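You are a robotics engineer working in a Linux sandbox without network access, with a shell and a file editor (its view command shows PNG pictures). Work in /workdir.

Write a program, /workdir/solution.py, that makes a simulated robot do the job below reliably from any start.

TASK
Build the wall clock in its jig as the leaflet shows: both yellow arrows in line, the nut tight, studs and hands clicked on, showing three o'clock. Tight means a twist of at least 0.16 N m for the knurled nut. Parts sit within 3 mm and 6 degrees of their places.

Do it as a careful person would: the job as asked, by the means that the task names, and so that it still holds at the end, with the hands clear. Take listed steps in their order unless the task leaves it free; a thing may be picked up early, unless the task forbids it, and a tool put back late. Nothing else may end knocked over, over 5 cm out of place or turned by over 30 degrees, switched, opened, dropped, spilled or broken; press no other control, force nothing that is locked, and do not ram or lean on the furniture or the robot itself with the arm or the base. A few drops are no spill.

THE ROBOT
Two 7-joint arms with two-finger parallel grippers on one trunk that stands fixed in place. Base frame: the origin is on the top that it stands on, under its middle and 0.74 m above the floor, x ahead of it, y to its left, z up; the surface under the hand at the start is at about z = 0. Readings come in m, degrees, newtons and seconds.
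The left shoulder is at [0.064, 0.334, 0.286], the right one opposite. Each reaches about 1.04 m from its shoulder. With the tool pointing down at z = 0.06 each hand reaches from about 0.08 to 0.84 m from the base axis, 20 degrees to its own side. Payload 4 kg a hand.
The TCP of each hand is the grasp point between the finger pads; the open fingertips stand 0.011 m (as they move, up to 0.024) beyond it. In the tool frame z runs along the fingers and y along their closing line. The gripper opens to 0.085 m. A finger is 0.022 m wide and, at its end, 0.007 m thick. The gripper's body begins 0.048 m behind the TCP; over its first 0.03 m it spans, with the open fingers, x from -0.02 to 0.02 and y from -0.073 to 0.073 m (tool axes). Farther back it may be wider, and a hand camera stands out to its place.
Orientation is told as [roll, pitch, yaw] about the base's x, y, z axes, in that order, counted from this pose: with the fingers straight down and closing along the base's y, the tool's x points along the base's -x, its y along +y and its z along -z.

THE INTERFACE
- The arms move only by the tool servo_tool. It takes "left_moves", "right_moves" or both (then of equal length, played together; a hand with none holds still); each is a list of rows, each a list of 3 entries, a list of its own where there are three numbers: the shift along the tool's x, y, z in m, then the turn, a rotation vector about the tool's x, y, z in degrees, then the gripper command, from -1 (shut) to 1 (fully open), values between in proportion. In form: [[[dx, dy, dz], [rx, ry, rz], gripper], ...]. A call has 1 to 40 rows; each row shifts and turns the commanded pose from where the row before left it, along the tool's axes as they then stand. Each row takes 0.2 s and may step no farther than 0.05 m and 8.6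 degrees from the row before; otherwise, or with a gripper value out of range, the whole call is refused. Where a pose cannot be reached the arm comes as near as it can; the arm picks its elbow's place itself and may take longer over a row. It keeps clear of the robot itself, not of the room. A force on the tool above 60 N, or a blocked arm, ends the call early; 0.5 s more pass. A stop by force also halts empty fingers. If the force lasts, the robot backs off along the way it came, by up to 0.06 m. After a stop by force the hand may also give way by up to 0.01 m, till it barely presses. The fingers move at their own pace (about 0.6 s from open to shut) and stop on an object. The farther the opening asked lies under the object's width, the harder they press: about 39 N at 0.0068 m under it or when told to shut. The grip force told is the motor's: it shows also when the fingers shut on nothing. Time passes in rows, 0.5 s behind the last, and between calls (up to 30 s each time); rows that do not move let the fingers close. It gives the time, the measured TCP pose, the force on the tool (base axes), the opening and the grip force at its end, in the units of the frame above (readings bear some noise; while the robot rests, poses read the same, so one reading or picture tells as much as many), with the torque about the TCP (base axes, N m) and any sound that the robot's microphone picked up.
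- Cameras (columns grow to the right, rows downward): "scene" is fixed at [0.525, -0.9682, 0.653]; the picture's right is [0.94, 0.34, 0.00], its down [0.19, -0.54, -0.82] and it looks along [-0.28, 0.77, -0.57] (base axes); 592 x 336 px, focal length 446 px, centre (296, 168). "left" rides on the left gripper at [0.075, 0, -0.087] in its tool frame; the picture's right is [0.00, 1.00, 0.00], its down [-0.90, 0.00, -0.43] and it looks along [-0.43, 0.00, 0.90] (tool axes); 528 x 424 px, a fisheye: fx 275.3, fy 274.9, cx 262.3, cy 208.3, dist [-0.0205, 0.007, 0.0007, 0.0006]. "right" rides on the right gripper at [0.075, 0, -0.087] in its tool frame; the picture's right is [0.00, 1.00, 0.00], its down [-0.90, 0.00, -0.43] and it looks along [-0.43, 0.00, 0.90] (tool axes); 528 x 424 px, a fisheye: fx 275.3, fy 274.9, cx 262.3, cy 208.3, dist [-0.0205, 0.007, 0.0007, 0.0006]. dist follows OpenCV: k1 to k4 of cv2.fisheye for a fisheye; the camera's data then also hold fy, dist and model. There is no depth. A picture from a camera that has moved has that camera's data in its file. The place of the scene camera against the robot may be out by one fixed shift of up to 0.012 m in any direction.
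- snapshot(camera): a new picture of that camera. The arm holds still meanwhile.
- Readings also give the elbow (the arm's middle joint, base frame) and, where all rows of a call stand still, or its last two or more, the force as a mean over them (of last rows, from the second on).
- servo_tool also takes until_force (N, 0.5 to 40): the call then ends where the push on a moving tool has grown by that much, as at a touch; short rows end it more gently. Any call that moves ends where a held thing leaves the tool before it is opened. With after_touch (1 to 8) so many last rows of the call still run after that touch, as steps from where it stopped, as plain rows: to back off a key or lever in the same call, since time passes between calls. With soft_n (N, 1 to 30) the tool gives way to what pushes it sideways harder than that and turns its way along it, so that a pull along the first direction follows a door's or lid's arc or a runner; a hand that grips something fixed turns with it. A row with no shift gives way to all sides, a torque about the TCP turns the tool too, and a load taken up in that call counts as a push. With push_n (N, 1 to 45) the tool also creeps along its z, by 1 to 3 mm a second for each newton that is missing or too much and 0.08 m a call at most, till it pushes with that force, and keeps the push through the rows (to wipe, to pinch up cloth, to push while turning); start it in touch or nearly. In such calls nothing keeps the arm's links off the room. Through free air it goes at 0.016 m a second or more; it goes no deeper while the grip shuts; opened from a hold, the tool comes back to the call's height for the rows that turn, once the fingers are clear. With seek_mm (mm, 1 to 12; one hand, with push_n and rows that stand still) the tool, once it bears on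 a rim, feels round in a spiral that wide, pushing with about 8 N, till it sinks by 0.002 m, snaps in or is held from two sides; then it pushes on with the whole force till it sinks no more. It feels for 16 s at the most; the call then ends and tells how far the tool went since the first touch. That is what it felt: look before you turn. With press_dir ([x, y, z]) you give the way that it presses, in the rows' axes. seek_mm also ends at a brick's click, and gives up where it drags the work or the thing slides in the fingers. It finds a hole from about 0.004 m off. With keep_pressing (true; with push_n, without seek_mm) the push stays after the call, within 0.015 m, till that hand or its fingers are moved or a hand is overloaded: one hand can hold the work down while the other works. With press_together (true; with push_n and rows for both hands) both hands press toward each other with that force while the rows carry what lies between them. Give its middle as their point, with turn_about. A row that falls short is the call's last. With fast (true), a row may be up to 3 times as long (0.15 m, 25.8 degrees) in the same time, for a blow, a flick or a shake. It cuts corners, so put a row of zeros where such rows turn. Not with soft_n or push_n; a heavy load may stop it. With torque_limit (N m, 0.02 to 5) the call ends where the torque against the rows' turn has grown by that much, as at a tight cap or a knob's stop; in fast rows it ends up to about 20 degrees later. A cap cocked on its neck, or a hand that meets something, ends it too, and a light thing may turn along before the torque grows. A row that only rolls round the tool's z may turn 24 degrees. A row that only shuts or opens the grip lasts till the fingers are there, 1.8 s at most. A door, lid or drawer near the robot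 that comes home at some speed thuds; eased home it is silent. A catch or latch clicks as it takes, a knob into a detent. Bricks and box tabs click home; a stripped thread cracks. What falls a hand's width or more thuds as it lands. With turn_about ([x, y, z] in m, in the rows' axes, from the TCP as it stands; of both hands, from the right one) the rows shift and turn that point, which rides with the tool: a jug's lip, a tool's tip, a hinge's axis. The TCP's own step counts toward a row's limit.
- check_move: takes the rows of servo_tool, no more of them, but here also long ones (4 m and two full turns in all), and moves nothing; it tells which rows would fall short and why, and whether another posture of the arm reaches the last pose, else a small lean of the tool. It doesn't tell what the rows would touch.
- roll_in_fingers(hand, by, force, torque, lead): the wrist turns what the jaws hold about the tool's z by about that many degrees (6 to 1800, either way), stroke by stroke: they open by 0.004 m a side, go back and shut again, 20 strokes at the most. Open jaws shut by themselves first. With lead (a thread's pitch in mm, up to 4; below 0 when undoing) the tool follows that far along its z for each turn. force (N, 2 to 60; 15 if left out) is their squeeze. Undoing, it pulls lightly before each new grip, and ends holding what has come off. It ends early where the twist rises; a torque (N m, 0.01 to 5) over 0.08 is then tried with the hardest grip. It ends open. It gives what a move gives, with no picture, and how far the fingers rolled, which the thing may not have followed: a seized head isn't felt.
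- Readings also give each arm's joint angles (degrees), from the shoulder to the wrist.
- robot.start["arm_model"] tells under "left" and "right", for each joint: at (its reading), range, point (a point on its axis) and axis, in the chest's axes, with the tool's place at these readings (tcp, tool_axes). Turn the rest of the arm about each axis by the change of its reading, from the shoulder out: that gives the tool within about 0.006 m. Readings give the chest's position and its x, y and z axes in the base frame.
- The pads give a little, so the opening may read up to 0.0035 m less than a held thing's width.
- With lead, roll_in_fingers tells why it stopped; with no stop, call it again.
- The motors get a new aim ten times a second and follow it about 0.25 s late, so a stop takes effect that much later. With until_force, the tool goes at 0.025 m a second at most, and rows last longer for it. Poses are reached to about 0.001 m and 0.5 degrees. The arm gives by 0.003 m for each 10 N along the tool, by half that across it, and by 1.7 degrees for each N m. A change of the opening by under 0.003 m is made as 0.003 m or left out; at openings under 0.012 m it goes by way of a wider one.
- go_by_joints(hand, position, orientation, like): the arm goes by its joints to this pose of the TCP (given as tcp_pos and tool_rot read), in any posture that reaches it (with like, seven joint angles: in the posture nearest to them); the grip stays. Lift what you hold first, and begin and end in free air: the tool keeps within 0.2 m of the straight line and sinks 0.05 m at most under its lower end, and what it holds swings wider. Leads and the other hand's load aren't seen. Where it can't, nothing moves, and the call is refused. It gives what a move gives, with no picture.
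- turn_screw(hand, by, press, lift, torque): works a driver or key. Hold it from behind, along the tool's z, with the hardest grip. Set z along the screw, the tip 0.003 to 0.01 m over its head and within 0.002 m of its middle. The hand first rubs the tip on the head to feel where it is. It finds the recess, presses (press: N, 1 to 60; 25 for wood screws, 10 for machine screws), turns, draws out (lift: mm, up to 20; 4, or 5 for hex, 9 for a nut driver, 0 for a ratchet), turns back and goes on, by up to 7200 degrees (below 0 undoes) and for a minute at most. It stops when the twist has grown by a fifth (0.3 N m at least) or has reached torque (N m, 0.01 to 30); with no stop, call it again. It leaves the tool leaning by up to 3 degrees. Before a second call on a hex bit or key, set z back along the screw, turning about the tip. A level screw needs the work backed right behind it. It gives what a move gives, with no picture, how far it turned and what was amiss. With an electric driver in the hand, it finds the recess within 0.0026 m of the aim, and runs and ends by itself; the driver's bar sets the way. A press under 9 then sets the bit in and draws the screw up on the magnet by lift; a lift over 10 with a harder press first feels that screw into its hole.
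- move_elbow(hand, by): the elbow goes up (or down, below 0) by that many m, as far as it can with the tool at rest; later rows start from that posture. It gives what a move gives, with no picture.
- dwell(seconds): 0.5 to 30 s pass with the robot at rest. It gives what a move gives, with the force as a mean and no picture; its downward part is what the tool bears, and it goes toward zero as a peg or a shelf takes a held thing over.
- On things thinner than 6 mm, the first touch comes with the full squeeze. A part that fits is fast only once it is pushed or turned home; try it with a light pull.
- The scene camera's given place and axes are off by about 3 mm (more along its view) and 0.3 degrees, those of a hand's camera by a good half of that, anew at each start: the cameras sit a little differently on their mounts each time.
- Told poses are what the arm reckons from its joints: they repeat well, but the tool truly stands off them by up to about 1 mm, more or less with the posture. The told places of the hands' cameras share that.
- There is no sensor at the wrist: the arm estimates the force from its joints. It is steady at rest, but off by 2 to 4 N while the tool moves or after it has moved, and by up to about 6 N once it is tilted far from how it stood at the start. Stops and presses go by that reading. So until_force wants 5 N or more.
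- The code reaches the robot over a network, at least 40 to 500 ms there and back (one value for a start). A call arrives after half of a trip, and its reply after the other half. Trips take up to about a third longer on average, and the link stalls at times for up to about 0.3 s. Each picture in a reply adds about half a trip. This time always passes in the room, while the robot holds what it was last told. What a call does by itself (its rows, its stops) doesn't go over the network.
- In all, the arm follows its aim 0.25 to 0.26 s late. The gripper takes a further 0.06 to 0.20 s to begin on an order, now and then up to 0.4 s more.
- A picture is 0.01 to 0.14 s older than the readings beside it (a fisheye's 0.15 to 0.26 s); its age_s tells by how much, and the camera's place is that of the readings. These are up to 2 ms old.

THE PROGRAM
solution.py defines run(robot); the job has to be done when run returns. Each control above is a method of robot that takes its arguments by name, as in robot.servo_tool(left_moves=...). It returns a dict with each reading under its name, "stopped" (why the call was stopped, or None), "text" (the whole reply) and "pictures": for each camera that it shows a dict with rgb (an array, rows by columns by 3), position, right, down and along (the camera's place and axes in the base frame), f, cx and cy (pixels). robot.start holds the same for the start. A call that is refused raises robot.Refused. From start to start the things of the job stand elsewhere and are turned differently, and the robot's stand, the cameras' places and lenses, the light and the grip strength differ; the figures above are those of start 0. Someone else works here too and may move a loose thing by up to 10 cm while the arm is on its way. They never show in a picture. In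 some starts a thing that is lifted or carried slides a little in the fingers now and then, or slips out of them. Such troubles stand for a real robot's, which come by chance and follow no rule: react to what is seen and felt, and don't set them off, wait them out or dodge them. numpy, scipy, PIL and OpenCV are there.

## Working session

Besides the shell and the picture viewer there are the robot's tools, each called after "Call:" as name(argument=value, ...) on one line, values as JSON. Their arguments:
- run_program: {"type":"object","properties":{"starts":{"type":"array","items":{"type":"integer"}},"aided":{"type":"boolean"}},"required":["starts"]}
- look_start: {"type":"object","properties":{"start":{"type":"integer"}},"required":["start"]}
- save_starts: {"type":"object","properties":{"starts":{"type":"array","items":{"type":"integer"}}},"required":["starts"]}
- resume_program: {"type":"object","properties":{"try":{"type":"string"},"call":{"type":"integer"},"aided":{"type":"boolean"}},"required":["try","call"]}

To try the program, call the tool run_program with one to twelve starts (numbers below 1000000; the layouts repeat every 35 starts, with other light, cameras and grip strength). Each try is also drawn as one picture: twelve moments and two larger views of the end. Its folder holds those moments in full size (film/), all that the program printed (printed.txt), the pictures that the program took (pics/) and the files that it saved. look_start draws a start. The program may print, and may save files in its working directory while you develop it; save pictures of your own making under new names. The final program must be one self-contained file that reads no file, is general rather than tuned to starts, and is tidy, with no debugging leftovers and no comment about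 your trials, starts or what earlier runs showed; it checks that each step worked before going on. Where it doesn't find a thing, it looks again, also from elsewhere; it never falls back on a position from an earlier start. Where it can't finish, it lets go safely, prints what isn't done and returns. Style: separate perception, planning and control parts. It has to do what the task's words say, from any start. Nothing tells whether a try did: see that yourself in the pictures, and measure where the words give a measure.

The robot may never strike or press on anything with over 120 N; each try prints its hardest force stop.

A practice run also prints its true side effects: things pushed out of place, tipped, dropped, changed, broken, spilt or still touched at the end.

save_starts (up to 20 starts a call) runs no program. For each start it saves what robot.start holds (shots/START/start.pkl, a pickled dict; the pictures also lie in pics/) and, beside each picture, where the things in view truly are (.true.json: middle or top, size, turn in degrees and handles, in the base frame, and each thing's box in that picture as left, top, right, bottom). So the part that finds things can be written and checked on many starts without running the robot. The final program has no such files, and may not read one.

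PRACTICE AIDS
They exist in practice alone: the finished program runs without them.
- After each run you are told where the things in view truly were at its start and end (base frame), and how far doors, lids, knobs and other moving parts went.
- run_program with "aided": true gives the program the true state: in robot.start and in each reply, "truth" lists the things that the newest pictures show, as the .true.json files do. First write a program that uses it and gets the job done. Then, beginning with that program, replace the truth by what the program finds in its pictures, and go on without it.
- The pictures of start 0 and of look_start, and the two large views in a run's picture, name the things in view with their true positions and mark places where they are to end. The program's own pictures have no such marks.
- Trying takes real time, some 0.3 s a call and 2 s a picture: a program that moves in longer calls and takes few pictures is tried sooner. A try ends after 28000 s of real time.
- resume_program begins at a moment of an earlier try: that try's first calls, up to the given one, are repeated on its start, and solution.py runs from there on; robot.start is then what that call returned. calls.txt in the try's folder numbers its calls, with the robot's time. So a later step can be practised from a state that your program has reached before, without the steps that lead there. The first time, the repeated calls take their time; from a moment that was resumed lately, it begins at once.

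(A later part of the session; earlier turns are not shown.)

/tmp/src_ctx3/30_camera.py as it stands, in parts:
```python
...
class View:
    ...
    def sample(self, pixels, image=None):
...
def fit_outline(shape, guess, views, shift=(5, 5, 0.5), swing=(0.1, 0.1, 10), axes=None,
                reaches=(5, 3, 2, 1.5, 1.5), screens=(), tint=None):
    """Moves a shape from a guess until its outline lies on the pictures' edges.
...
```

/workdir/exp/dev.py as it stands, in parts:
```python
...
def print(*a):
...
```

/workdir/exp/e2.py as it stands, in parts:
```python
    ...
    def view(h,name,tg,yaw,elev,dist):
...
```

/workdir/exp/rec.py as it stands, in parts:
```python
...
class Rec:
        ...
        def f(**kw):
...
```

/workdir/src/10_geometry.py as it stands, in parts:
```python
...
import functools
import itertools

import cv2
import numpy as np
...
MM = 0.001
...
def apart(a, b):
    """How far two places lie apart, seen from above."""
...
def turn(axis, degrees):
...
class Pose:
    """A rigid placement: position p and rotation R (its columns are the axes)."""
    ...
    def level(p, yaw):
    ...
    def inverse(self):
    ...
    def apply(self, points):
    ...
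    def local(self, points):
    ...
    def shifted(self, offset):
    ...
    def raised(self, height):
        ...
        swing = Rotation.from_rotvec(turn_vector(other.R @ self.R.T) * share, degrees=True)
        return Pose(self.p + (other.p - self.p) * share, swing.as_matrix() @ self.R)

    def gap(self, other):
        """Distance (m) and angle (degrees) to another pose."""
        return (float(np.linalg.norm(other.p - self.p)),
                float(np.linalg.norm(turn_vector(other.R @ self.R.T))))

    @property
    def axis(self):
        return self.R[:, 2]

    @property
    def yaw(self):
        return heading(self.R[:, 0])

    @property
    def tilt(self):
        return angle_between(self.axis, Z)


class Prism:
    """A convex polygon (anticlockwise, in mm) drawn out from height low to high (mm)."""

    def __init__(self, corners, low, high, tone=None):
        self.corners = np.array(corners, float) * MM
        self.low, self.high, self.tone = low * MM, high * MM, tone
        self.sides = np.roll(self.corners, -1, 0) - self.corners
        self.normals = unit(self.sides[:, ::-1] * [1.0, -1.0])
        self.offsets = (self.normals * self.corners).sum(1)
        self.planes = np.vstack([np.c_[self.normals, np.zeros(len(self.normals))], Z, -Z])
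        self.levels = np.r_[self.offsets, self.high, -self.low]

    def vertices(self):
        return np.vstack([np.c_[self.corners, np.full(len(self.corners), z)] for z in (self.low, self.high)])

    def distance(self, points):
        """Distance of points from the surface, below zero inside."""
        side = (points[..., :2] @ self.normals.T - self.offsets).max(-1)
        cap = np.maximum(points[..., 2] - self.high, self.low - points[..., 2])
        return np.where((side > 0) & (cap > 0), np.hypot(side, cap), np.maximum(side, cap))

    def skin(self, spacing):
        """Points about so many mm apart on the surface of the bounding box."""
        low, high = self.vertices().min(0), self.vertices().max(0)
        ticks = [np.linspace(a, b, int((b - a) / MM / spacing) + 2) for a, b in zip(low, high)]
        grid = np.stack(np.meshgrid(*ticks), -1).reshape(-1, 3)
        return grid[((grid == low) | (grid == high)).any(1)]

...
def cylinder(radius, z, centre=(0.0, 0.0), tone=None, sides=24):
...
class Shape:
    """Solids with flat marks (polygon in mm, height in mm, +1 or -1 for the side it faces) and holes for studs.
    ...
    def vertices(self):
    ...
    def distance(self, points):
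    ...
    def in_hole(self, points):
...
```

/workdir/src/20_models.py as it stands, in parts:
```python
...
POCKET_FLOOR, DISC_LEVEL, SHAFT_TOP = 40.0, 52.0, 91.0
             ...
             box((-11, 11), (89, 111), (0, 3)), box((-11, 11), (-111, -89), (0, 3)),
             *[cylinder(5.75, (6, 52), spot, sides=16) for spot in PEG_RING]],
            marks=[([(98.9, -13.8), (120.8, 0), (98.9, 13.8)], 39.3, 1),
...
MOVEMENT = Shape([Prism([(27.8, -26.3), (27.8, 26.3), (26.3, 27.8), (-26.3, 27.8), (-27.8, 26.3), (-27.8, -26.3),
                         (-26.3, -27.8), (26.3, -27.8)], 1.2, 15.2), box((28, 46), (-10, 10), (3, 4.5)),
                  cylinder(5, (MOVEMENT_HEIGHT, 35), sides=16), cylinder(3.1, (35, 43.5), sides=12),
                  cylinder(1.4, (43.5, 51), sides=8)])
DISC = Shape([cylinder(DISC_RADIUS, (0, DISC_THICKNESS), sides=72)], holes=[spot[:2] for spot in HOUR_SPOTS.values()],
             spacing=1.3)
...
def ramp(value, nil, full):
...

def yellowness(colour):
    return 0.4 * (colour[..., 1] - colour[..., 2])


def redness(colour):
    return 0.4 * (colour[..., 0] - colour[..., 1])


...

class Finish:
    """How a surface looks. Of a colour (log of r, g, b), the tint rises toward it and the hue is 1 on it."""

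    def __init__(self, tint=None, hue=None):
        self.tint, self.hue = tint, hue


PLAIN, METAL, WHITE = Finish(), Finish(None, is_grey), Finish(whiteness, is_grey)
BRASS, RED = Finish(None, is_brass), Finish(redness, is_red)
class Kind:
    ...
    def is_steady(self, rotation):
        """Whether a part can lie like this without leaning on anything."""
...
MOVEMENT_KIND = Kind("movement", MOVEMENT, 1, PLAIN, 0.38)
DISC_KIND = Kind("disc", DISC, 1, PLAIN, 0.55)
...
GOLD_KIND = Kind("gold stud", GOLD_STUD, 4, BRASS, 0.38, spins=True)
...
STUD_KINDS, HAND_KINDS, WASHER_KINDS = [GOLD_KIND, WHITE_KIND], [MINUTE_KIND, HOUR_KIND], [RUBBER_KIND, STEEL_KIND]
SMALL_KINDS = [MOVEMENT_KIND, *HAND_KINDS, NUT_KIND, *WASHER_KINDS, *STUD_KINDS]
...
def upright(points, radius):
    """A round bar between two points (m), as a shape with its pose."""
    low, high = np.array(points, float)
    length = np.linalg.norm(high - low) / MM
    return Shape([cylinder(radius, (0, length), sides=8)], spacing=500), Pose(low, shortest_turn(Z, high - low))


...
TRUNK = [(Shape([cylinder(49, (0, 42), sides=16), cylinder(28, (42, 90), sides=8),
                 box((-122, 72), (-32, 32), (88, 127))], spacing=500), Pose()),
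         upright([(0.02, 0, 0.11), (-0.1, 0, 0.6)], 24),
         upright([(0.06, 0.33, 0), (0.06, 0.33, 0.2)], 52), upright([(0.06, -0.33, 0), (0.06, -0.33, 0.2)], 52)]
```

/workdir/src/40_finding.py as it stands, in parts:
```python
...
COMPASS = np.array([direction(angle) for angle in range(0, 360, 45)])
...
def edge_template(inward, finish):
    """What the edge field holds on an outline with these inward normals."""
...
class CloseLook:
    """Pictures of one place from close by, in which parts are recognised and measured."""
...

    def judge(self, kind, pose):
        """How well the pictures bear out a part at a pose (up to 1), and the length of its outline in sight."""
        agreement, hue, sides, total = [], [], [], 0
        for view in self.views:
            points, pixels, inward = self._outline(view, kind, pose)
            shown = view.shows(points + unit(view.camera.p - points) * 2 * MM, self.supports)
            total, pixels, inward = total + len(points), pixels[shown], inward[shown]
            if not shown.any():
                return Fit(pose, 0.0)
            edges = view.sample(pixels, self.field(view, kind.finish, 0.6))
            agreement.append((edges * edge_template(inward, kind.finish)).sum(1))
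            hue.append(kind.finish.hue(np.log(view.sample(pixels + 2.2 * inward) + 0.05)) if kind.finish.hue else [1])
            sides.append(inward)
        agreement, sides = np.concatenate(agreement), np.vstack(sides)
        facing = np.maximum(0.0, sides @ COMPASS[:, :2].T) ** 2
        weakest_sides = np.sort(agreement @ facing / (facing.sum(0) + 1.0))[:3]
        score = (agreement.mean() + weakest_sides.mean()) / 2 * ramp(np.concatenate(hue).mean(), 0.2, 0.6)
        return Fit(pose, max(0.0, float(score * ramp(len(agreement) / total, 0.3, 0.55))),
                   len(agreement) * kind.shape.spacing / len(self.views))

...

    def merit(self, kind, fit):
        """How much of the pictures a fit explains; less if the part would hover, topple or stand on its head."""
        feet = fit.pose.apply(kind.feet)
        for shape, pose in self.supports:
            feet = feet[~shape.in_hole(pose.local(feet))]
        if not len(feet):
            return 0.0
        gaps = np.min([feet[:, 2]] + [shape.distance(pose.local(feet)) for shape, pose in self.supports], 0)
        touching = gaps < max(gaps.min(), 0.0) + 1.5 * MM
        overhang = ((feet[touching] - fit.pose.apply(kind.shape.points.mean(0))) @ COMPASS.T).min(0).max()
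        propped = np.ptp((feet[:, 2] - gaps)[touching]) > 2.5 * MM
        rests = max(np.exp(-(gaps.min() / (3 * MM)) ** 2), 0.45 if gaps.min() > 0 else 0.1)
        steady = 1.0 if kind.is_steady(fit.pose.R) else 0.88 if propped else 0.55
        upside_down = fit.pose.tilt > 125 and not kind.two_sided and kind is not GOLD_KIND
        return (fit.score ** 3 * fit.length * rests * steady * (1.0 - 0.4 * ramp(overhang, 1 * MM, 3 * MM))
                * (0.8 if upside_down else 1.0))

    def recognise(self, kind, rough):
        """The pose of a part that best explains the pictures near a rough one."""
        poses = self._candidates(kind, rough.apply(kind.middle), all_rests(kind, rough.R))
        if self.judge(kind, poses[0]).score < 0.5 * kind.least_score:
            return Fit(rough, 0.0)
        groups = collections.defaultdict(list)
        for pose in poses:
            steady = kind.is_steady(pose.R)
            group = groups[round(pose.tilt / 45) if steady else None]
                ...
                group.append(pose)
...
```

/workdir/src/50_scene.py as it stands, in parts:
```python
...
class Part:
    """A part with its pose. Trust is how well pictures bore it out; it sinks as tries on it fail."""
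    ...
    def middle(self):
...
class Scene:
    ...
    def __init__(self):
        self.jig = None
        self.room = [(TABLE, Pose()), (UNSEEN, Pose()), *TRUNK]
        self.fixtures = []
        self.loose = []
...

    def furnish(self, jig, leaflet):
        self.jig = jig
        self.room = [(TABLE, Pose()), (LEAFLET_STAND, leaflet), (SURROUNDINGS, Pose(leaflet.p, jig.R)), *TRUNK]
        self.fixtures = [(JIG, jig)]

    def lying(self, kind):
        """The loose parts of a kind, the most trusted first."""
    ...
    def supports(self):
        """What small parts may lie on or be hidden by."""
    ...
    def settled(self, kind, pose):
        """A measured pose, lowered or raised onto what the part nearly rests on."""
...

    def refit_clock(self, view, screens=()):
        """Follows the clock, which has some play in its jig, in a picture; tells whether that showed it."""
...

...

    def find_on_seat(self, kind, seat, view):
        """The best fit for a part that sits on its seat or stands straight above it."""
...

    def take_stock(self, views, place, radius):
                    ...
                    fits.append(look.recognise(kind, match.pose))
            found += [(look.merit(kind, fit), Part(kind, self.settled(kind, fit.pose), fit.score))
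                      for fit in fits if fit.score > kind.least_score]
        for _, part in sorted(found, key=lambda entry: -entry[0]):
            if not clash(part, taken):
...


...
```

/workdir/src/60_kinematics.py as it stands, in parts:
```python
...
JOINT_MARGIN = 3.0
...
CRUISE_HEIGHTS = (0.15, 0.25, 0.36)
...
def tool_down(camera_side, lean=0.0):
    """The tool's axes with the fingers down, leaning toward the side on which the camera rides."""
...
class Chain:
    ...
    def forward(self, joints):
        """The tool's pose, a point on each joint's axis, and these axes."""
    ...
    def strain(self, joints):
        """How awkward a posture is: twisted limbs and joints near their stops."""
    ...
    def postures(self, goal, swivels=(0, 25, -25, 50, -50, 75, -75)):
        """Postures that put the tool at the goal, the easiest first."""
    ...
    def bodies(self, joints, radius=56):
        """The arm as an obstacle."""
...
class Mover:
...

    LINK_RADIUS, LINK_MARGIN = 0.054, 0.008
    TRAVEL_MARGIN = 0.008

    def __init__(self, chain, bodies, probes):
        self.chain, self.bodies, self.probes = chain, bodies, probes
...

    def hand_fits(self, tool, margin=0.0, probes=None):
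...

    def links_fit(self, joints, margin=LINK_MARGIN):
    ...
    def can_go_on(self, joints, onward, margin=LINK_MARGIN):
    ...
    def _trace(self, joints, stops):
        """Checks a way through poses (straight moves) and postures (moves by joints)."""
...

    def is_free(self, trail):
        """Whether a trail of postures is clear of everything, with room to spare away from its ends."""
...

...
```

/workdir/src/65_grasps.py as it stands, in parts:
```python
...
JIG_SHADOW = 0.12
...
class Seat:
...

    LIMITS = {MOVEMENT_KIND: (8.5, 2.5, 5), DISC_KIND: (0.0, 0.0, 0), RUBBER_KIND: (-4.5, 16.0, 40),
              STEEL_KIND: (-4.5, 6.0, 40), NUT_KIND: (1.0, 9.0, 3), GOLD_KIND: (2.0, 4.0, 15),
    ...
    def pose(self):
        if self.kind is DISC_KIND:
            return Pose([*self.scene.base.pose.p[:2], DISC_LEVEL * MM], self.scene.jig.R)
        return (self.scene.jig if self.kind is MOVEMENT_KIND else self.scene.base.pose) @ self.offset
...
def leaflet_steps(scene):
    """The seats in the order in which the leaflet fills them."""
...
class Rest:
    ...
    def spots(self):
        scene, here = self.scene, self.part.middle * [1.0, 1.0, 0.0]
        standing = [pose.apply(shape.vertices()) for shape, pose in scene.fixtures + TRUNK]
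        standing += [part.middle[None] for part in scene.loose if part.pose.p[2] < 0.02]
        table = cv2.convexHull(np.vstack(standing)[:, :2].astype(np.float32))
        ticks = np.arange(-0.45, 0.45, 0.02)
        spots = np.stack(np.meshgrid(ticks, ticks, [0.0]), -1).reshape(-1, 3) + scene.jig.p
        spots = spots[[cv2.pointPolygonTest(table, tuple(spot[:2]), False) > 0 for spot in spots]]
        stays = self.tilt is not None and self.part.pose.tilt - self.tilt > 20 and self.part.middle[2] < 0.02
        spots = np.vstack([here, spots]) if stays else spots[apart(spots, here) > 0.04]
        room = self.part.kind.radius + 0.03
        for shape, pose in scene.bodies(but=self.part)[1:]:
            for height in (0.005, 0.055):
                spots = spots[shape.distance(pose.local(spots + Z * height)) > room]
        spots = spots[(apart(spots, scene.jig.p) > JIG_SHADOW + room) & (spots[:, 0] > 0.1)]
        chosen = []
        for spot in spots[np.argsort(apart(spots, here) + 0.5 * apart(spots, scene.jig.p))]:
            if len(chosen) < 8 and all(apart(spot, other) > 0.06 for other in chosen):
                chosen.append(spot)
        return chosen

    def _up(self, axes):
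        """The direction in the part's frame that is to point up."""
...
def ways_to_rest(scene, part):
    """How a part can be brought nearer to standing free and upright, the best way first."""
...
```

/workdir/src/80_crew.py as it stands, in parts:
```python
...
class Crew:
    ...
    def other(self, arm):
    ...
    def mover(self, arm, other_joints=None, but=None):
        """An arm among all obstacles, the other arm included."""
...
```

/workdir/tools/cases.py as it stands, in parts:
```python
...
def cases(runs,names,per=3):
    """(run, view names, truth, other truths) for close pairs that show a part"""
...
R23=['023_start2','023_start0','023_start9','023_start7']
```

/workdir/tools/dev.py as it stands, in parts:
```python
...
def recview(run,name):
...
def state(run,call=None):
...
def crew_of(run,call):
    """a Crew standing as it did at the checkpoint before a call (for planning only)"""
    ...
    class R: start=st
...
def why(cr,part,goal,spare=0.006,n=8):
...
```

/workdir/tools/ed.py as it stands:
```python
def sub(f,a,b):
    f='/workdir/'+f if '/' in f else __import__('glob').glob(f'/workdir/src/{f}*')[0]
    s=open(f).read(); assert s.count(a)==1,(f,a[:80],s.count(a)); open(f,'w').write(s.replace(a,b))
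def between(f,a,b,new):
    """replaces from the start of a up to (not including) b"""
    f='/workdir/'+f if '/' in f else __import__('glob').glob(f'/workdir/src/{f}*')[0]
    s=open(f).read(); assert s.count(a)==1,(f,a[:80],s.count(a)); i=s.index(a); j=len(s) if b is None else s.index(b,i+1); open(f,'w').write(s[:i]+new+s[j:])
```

```bash
cd /workdir; python3 - <<'E'
exec(open('/workdir/tools/ed.py').read())
# --- routes
between('60','    def is_free(self, trail):',None,'''    def _is_clear(self, joints, ends, extra=0.0):
        """Whether a posture on a route is clear of everything, with room to spare away from the route's ends."""
        tool = self.chain.forward(joints)[0]
        room = min(self.TRAVEL_MARGIN + extra, np.linalg.norm(ends - tool.p, axis=1).min() / 8)
        return self.links_fit(joints, extra) and self.hand_fits(tool, room)

    def _strides(self, joints, target, ends):
        """The postures on the direct way of the joints to a target, as far as it is clear."""
        steps = np.linspace(joints, target, int(np.abs((target - joints) / self.STRIDE).max()) + 2)[1:]
        return list(itertools.takewhile(lambda step: self._is_clear(step, ends, 0.002), steps))

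    def _explore(self, start, goal, ends, chance):
        """Postures that link two others, found by growing a tree of clear moves from each; None if they don't meet."""
        anchors = np.array([start, goal, *(self.chain.tucked(end[0], end[6]) for end in (start, goal))])
        low, high = (self.chain.limits + [JOINT_MARGIN, -JOINT_MARGIN]).T
        trees = [[[start]], [[goal]]]

        def grow(tree, target):
            path = min(tree, key=lambda path: np.linalg.norm((path[-1] - target) / self.STRIDE))
            steps = self._strides(path[-1], target, ends)
            tree += [path + [step] for step in steps[::-3]]
            return path + steps[-1:]

        def linked(first, second):
            return any(np.allclose(step, second) for step in self._strides(first, second, ends)[-1:])

        for round_ in range(200):
            target = chance.dirichlet([0.5] * 4) @ anchors + chance.normal(0, 30, 7)
            first = grow(trees[round_ % 2], np.clip(target, low, high))
            second = grow(trees[1 - round_ % 2], first[-1])
            if np.allclose(first[-1], second[-1]):
                path, kept = (first + second[-2::-1])[::-1 if round_ % 2 else 1], [0]
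                while kept[-1] < len(path) - 1:
                    shortcuts = (i for i in range(len(path) - 1, kept[-1], -1) if linked(path[kept[-1]], path[i]))
                    kept.append(next(shortcuts, kept[-1] + 1))
                return [path[i] for i in kept[1:]]
        return None

    def route(self, joints, posture, onward=(), exact=False):
        """Legs (poses for straight moves, postures for moves by joints) to a posture's pose, or None.

        Unless exact, the arm may arrive in another posture that serves as well.
        """
        here, goal = self.chain.forward(joints)[0], self.chain.forward(posture)[0]
        ends = np.array([here.p, goal.p])

        def above(pose, height):
            return pose.raised(max(0.0, height - pose.p[2]))

        def climbs(start, pose):
            trails = [self.chain.follow(start, [above(pose, height)]) for height in (0.0, *CRUISE_HEIGHTS)]
            return [(self.chain.forward(trail[-1])[0], trail[-1]) for trail in trails
                    if trail and all(self._is_clear(step, ends) for step in trail[1:])]

        def ways():
            for height in () if exact else (0.0, *CRUISE_HEIGHTS[:2]):
                yield [above(here, height), above(goal, height), goal]
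            pairs = sorted(itertools.product(climbs(joints, here), climbs(posture, goal)),
                           key=lambda pair: pair[0][0].p[2] + pair[1][0].p[2])
            tucked = [self.chain.tucked(end[0], end[6]) for end in (joints, posture)]
            for via, ((rise, _), (_, fall)) in itertools.product(([], tucked[1:], tucked[:1], tucked), pairs):
                yield [rise, *via, fall, goal]
            chance = np.random.default_rng(0)
            for (rise, risen), (_, fall) in pairs[:1] + pairs[-2:]:
                via = self._explore(risen, fall, ends, chance)
                if via:
                    yield [rise, *via, goal]

        for stops in ways():
            legs, trail = self._trace(joints, stops)
            if (trail and self.chain.strain(trail[-1]) < self.chain.strain(posture) + 0.5
                    and self.can_go_on(trail[-1], onward, 0.002) and all(self._is_clear(step, ends) for step in trail[2:])):
                return legs
        return None
''')
sub('60','''    TRAVEL_MARGIN = 0.008
''','''    TRAVEL_MARGIN = 0.008
    STRIDE = np.array([3.0, 3.0, 4.0, 4.0, 8.0, 8.0, 10.0])
''')
sub('20','upright([(0.06, 0.33, 0), (0.06, 0.33, 0.2)], 52), upright([(0.06, -0.33, 0), (0.06, -0.33, 0.2)], 52)]','upright([(0.06, 0.33, 0), (0.06, 0.33, 0.2)], 49), upright([(0.06, -0.33, 0), (0.06, -0.33, 0.2)], 49)]')
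sub('20','''cylinder(radius, (0, length), sides=8)]''','''cylinder(radius, (0, length), sides=12)]''')
sub('20','''             *[cylinder(5.75, (6, 52)''','''             cylinder(5, (3, 6), (0, 100), sides=12), cylinder(5, (3, 6), (0, -100), sides=12),
             *[cylinder(5.75, (6, 52)''')
sub('20','DISC = Shape(','SHAFT = Shape(MOVEMENT.solids[2:], spacing=0.7)\nDISC = Shape(')
# --- seats and rests
sub('65','MOVEMENT_KIND: (8.5, 2.5, 5)','MOVEMENT_KIND: (8.5, 2.5, 15)')
between('65','''        if self.kind is DISC_KIND:
            return Pose([*''','''    @property
    def clearance''','''        if self.kind is MOVEMENT_KIND:
            return self.scene.jig @ self.offset
        pose = Pose(Z * DISC_LEVEL * MM, self.scene.jig.R) if self.kind is DISC_KIND else self.scene.base.pose @ self.offset
        return Pose([*self.scene.shaft.p[:2], pose.p[2]], pose.R) if self.on_shaft else pose

''')
between('65','        standing = [pose.apply','    def _up(self, axes):','''        standing = [pose.apply(shape.vertices()) for shape, pose in scene.fixtures + TRUNK]
        standing += [part.middle[None] for part in scene.loose if part.pose.p[2] < 0.02]
        standing += [scene.leaflet.apply([[0.0, side * 0.15, 0.0] for side in (-1, 1)])]
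        table = cv2.convexHull(np.vstack(standing)[:, :2].astype(np.float32))
        ticks = np.arange(-0.45, 0.45, 0.02)
        spots = np.stack(np.meshgrid(ticks, ticks, [0.0]), -1).reshape(-1, 3) + scene.jig.p
        spots = spots[[cv2.pointPolygonTest(table, tuple(spot[:2]), False) > 0 for spot in spots]]
        stays = self.tilt is not None and self.part.pose.tilt - self.tilt > 20 and self.part.middle[2] < 0.02
        spots = np.vstack([here, spots]) if stays else spots[apart(spots, here) > 0.04]
        room = np.min([shape.distance(pose.local(spots + Z * height)) for height in (0.005, 0.055)
                       for shape, pose in scene.bodies(but=self.part)[1:]], 0) - self.part.kind.radius
        free = (room > 0.008) & (apart(spots, scene.jig.p) > JIG_SHADOW + 0.03) & (spots[:, 0] > 0.1)
        cost = apart(spots, here) + 0.5 * apart(spots, scene.jig.p) + 15 * np.maximum(0.0, 0.03 - room)
        chosen = []
        for spot in spots[free][np.argsort(cost[free])]:
            if len(chosen) < 8 and all(apart(spot, other) > 0.06 for other in chosen):
                chosen.append(spot)
        return chosen

''')
sub('50','''        self.jig = None
''','''        self.jig = self.leaflet = None
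''')
sub('50','''        self.jig = jig
''','''        self.jig, self.leaflet = jig, leaflet
''')
between('50','    def refit_clock(','    def find_on_seat','''    @property
    def shaft(self):
        return self.built[0].pose

    def refit_clock(self, view, screens=()):
        """Follows the clock, which has some play in its jig, in a picture; tells whether that showed it."""
        def refit(shape, part, guesses, play, twist):
            hiding = [*screens, *(other.body for other in self.built if other is not part)]
            return max((fit_outline(shape, guess, [view], (play, play, 0.1), (0.05, 0.05, twist), screens=hiding,
                                    reaches=(reach, 0.6 * reach, 3, 2, 1.5, 1.5)) for guess, reach in guesses),
                       key=lambda fit: fit.score)

        def follow(part, fit, parts):
            motion = Pose.level([*fit.pose.p[:2], part.pose.p[2]], fit.pose.yaw) @ part.pose.inverse()
            for each in parts:
                each.pose = motion @ each.pose

        movement, base = self.built[0], self.base
        if base is not movement:
            disc = refit(DISC, base, [(base.pose, 4), (base.pose, 12)], 3, 3)
            if disc.score < 0.35:
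                return False
            follow(base, disc, self.built)
        guesses = [(movement.pose.shifted(offset), 4) for offset in [0 * X, *(2 * MM * COMPASS[::2])]]
        shaft = refit(SHAFT, movement, guesses, 2, 0.05)
        seen = shaft.score > 0.42 and shaft.length > 15 and apart(shaft.pose.p, base.pose.p) < (
            4 * MM if base is movement else 2 * MM)
        if seen:
            follow(movement, shaft, [part for part in self.built if part.kind not in (DISC_KIND, *STUD_KINDS)])
        return seen or base is not movement

    def confirm(self, part, view):
        """Brings a loose part's pose up to date from one picture; tells whether it is still there."""
        look, kind = CloseLook([view], self.supports()), part.kind
        fit = max((look.judge(kind, fit_outline(
            kind.shape, part.pose, [view], (2, 2, 0.1), (0.1, 0.1, 8), reaches=(reach, 3, 2, 1.5, 1.5),
            screens=self.supports(), tint=finish.tint).pose, finish)
            for reach in (3, 7) for finish in (kind.finish, Finish(None, kind.finish.hue))), key=lambda fit: fit.score)
        part.measured = fit.score > 0.85 * kind.least_score
        if part.measured:
            part.pose = fit.pose
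        return part.measured

''')
sub('40','''    def judge(self, kind, pose):
        """How well the pictures bear out a part at a pose (up to 1), and the length of its outline in sight."""
        agreement, hue, sides, total = [], [], [], 0
''','''    def judge(self, kind, pose, finish=None):
        """How well the pictures bear out a part at a pose (up to 1), and the length of its outline in sight."""
        finish = finish or kind.finish
        agreement, hue, sides, total = [], [], [], 0
''')
sub('40','''self.field(view, kind.finish, 0.6))
            agreement.append((edges * edge_template(inward, kind.finish)).sum(1))
            hue.append(kind.finish.hue(np.log(view.sample(pixels + 2.2 * inward) + 0.05)) if kind.finish.hue else [1])''','''self.field(view, finish, 0.6))
            agreement.append((edges * edge_template(inward, finish)).sum(1))
            hue.append(finish.hue(np.log(view.sample(pixels + 2.2 * inward) + 0.05)) if finish.hue else [1])''')
between('20','class Finish:','PLAIN, METAL','''class Finish(typing.NamedTuple):
    """How a surface looks. Of a colour (log of r, g, b), the tint rises toward it and the hue is 1 on it."""
    tint: typing.Callable = None
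    hue: typing.Callable = None


''')
sub('10','import itertools\n','import itertools\nimport typing\n')
between('20','def yellowness','def redness','')
between('40','    def merit(self, kind, fit):','    def recognise','''    def likelihood(self, kind, pose):
        """From 0 to 1; low for a part that would hover, sink into something, topple or stand on its head."""
        feet = pose.apply(kind.feet)
        for shape, place in self.supports:
            feet = feet[~shape.in_hole(place.local(feet))]
        if not len(feet):
            return 0.0
        gaps = np.min([feet[:, 2]] + [shape.distance(place.local(feet)) for shape, place in self.supports], 0)
        touching = gaps < max(gaps.min(), 0.0) + 1.5 * MM
        overhang = ((feet[touching] - pose.apply(kind.shape.points.mean(0))) @ COMPASS.T).min(0).max()
        propped = np.ptp((feet[:, 2] - gaps)[touching]) > 2.5 * MM
        rests = max(np.exp(-(gaps.min() / (3 * MM)) ** 2), 0.45 if gaps.min() > 0 else 0.1)
        steady = 1.0 if kind.is_steady(pose.R) else 0.88 if propped else 0.55
        upside_down = pose.tilt > 125 and not kind.two_sided and kind is not GOLD_KIND
        return rests * steady * (1.0 - 0.4 * ramp(overhang, 1 * MM, 3 * MM)) * (0.8 if upside_down else 1.0)

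    def merit(self, kind, fit):
        """How much of the pictures a fit explains, and how likely it is."""
        return fit.score ** 3 * fit.length * self.likelihood(kind, fit.pose)

''')
sub('50','''            found += [(look.merit(kind, fit), Part(kind, self.settled(kind, fit.pose), fit.score))
                      for fit in fits if fit.score > kind.least_score]
''','''            trusts = [fit.score * look.likelihood(kind, fit.pose) ** 0.2 for fit in fits]
            found += [(look.merit(kind, fit), Part(kind, self.settled(kind, fit.pose), trust))
                      for fit, trust in zip(fits, trusts) if trust > kind.least_score]
''')
E
cat > /tmp/b.py <<'E'
exec(open('/workdir/tools/cases.py').read())
import re
r='023_start9'
cr=crew_of(r,222); a=cr.right; t=time.time(); q=a.chain.tucked(0,0)
for goal in (next(a.chain.postures(Pose([0.17,-0.145,0.07],tool_down(70,28)))),next(a.chain.postures(Pose([0.3,0.2,0.1],tool_down(70,0))))):
    legs=cr.mover(a).route(a.joints,goal); print(None if legs is None else [np.round(l.p*1000) if isinstance(l,Pose) else np.round(l) for l in legs],time.time()-t)
cr=crew_of(r,124); sc=cr.scene; p=sc.lying(MOVEMENT_KIND)[0]
for g in [leaflet_steps(sc)[0]]+ways_to_rest(sc,p)[:1]: why(cr,p,g,n=4)
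for r in R23:
    for l in open(f'runs/{r}/log.txt'):
        if l.startswith('> confirm') and int(l.split()[2][1:])<490:
            n=l.split()[2]; v=recview(r,n); sc=state(r,int(n[1:])); m=re.search(r'(True|False) (.*)@\[(.*?)\] tilt (\d+) yaw (\S+)',l); k=[k for k in SMALL_KINDS if k.name==m[2]][0]
            yaw=float(m[5])+sc.jig.yaw; pose=Pose(sc.jig.apply(np.array(m[3].split(),float)*MM),turn(Z,yaw)@turn(Y,float(m[4])))
            S=[]; J=CloseLook.judge; CloseLook.judge=lambda s,*a:(S.append(J(s,*a)),S[-1])[1]
            o=[]
            for off in (0,0.02,-0.025): S.clear(); sc.confirm(Part(k,pose.shifted(v.tool.R[:,1]*off)),v); o.append(round(max(f.score for f in S),2))
            CloseLook.judge=J; print(r[9:],n,k.name[:6],m[1][0],*o,end=' | ')
E
OMP_NUM_THREADS=1 python3 /tmp/b.py
```

```text
Traceback (most recent call last):
  File "/tmp/b.py", line 5, in <module>
    for goal in (next(a.chain.postures(Pose([0.17,-0.145,0.07],tool_down(70,28)))),next(a.chain.postures(Pose([0.3,0.2,0.1],tool_down(70,0))))):
                 ~~~~^^^^^^^^^^^^^^^^^^^^^^^^^^^^^^^^^^^^^^^^^^^^^^^^^^^^^^^^^^^^^
StopIteration
```

```bash
cd /workdir; ls; wc -l src/*; ls runs 2>/dev/null | tail -8
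```

```text
exp
pics
runs
shots
solution.py
src
start0
tools
v
   270 src/10_geometry.py
   190 src/20_models.py
   173 src/30_camera.py
   234 src/40_finding.py
   235 src/50_scene.py
   304 src/60_kinematics.py
   395 src/65_grasps.py
   129 src/70_control.py
   135 src/80_crew.py
   145 src/82_search.py
   323 src/85_handling.py
    97 src/90_job.py
  2630 total
022_start0
022_start2
022_start7
022_start9
023_start0
023_start2
023_start7
023_start9
```

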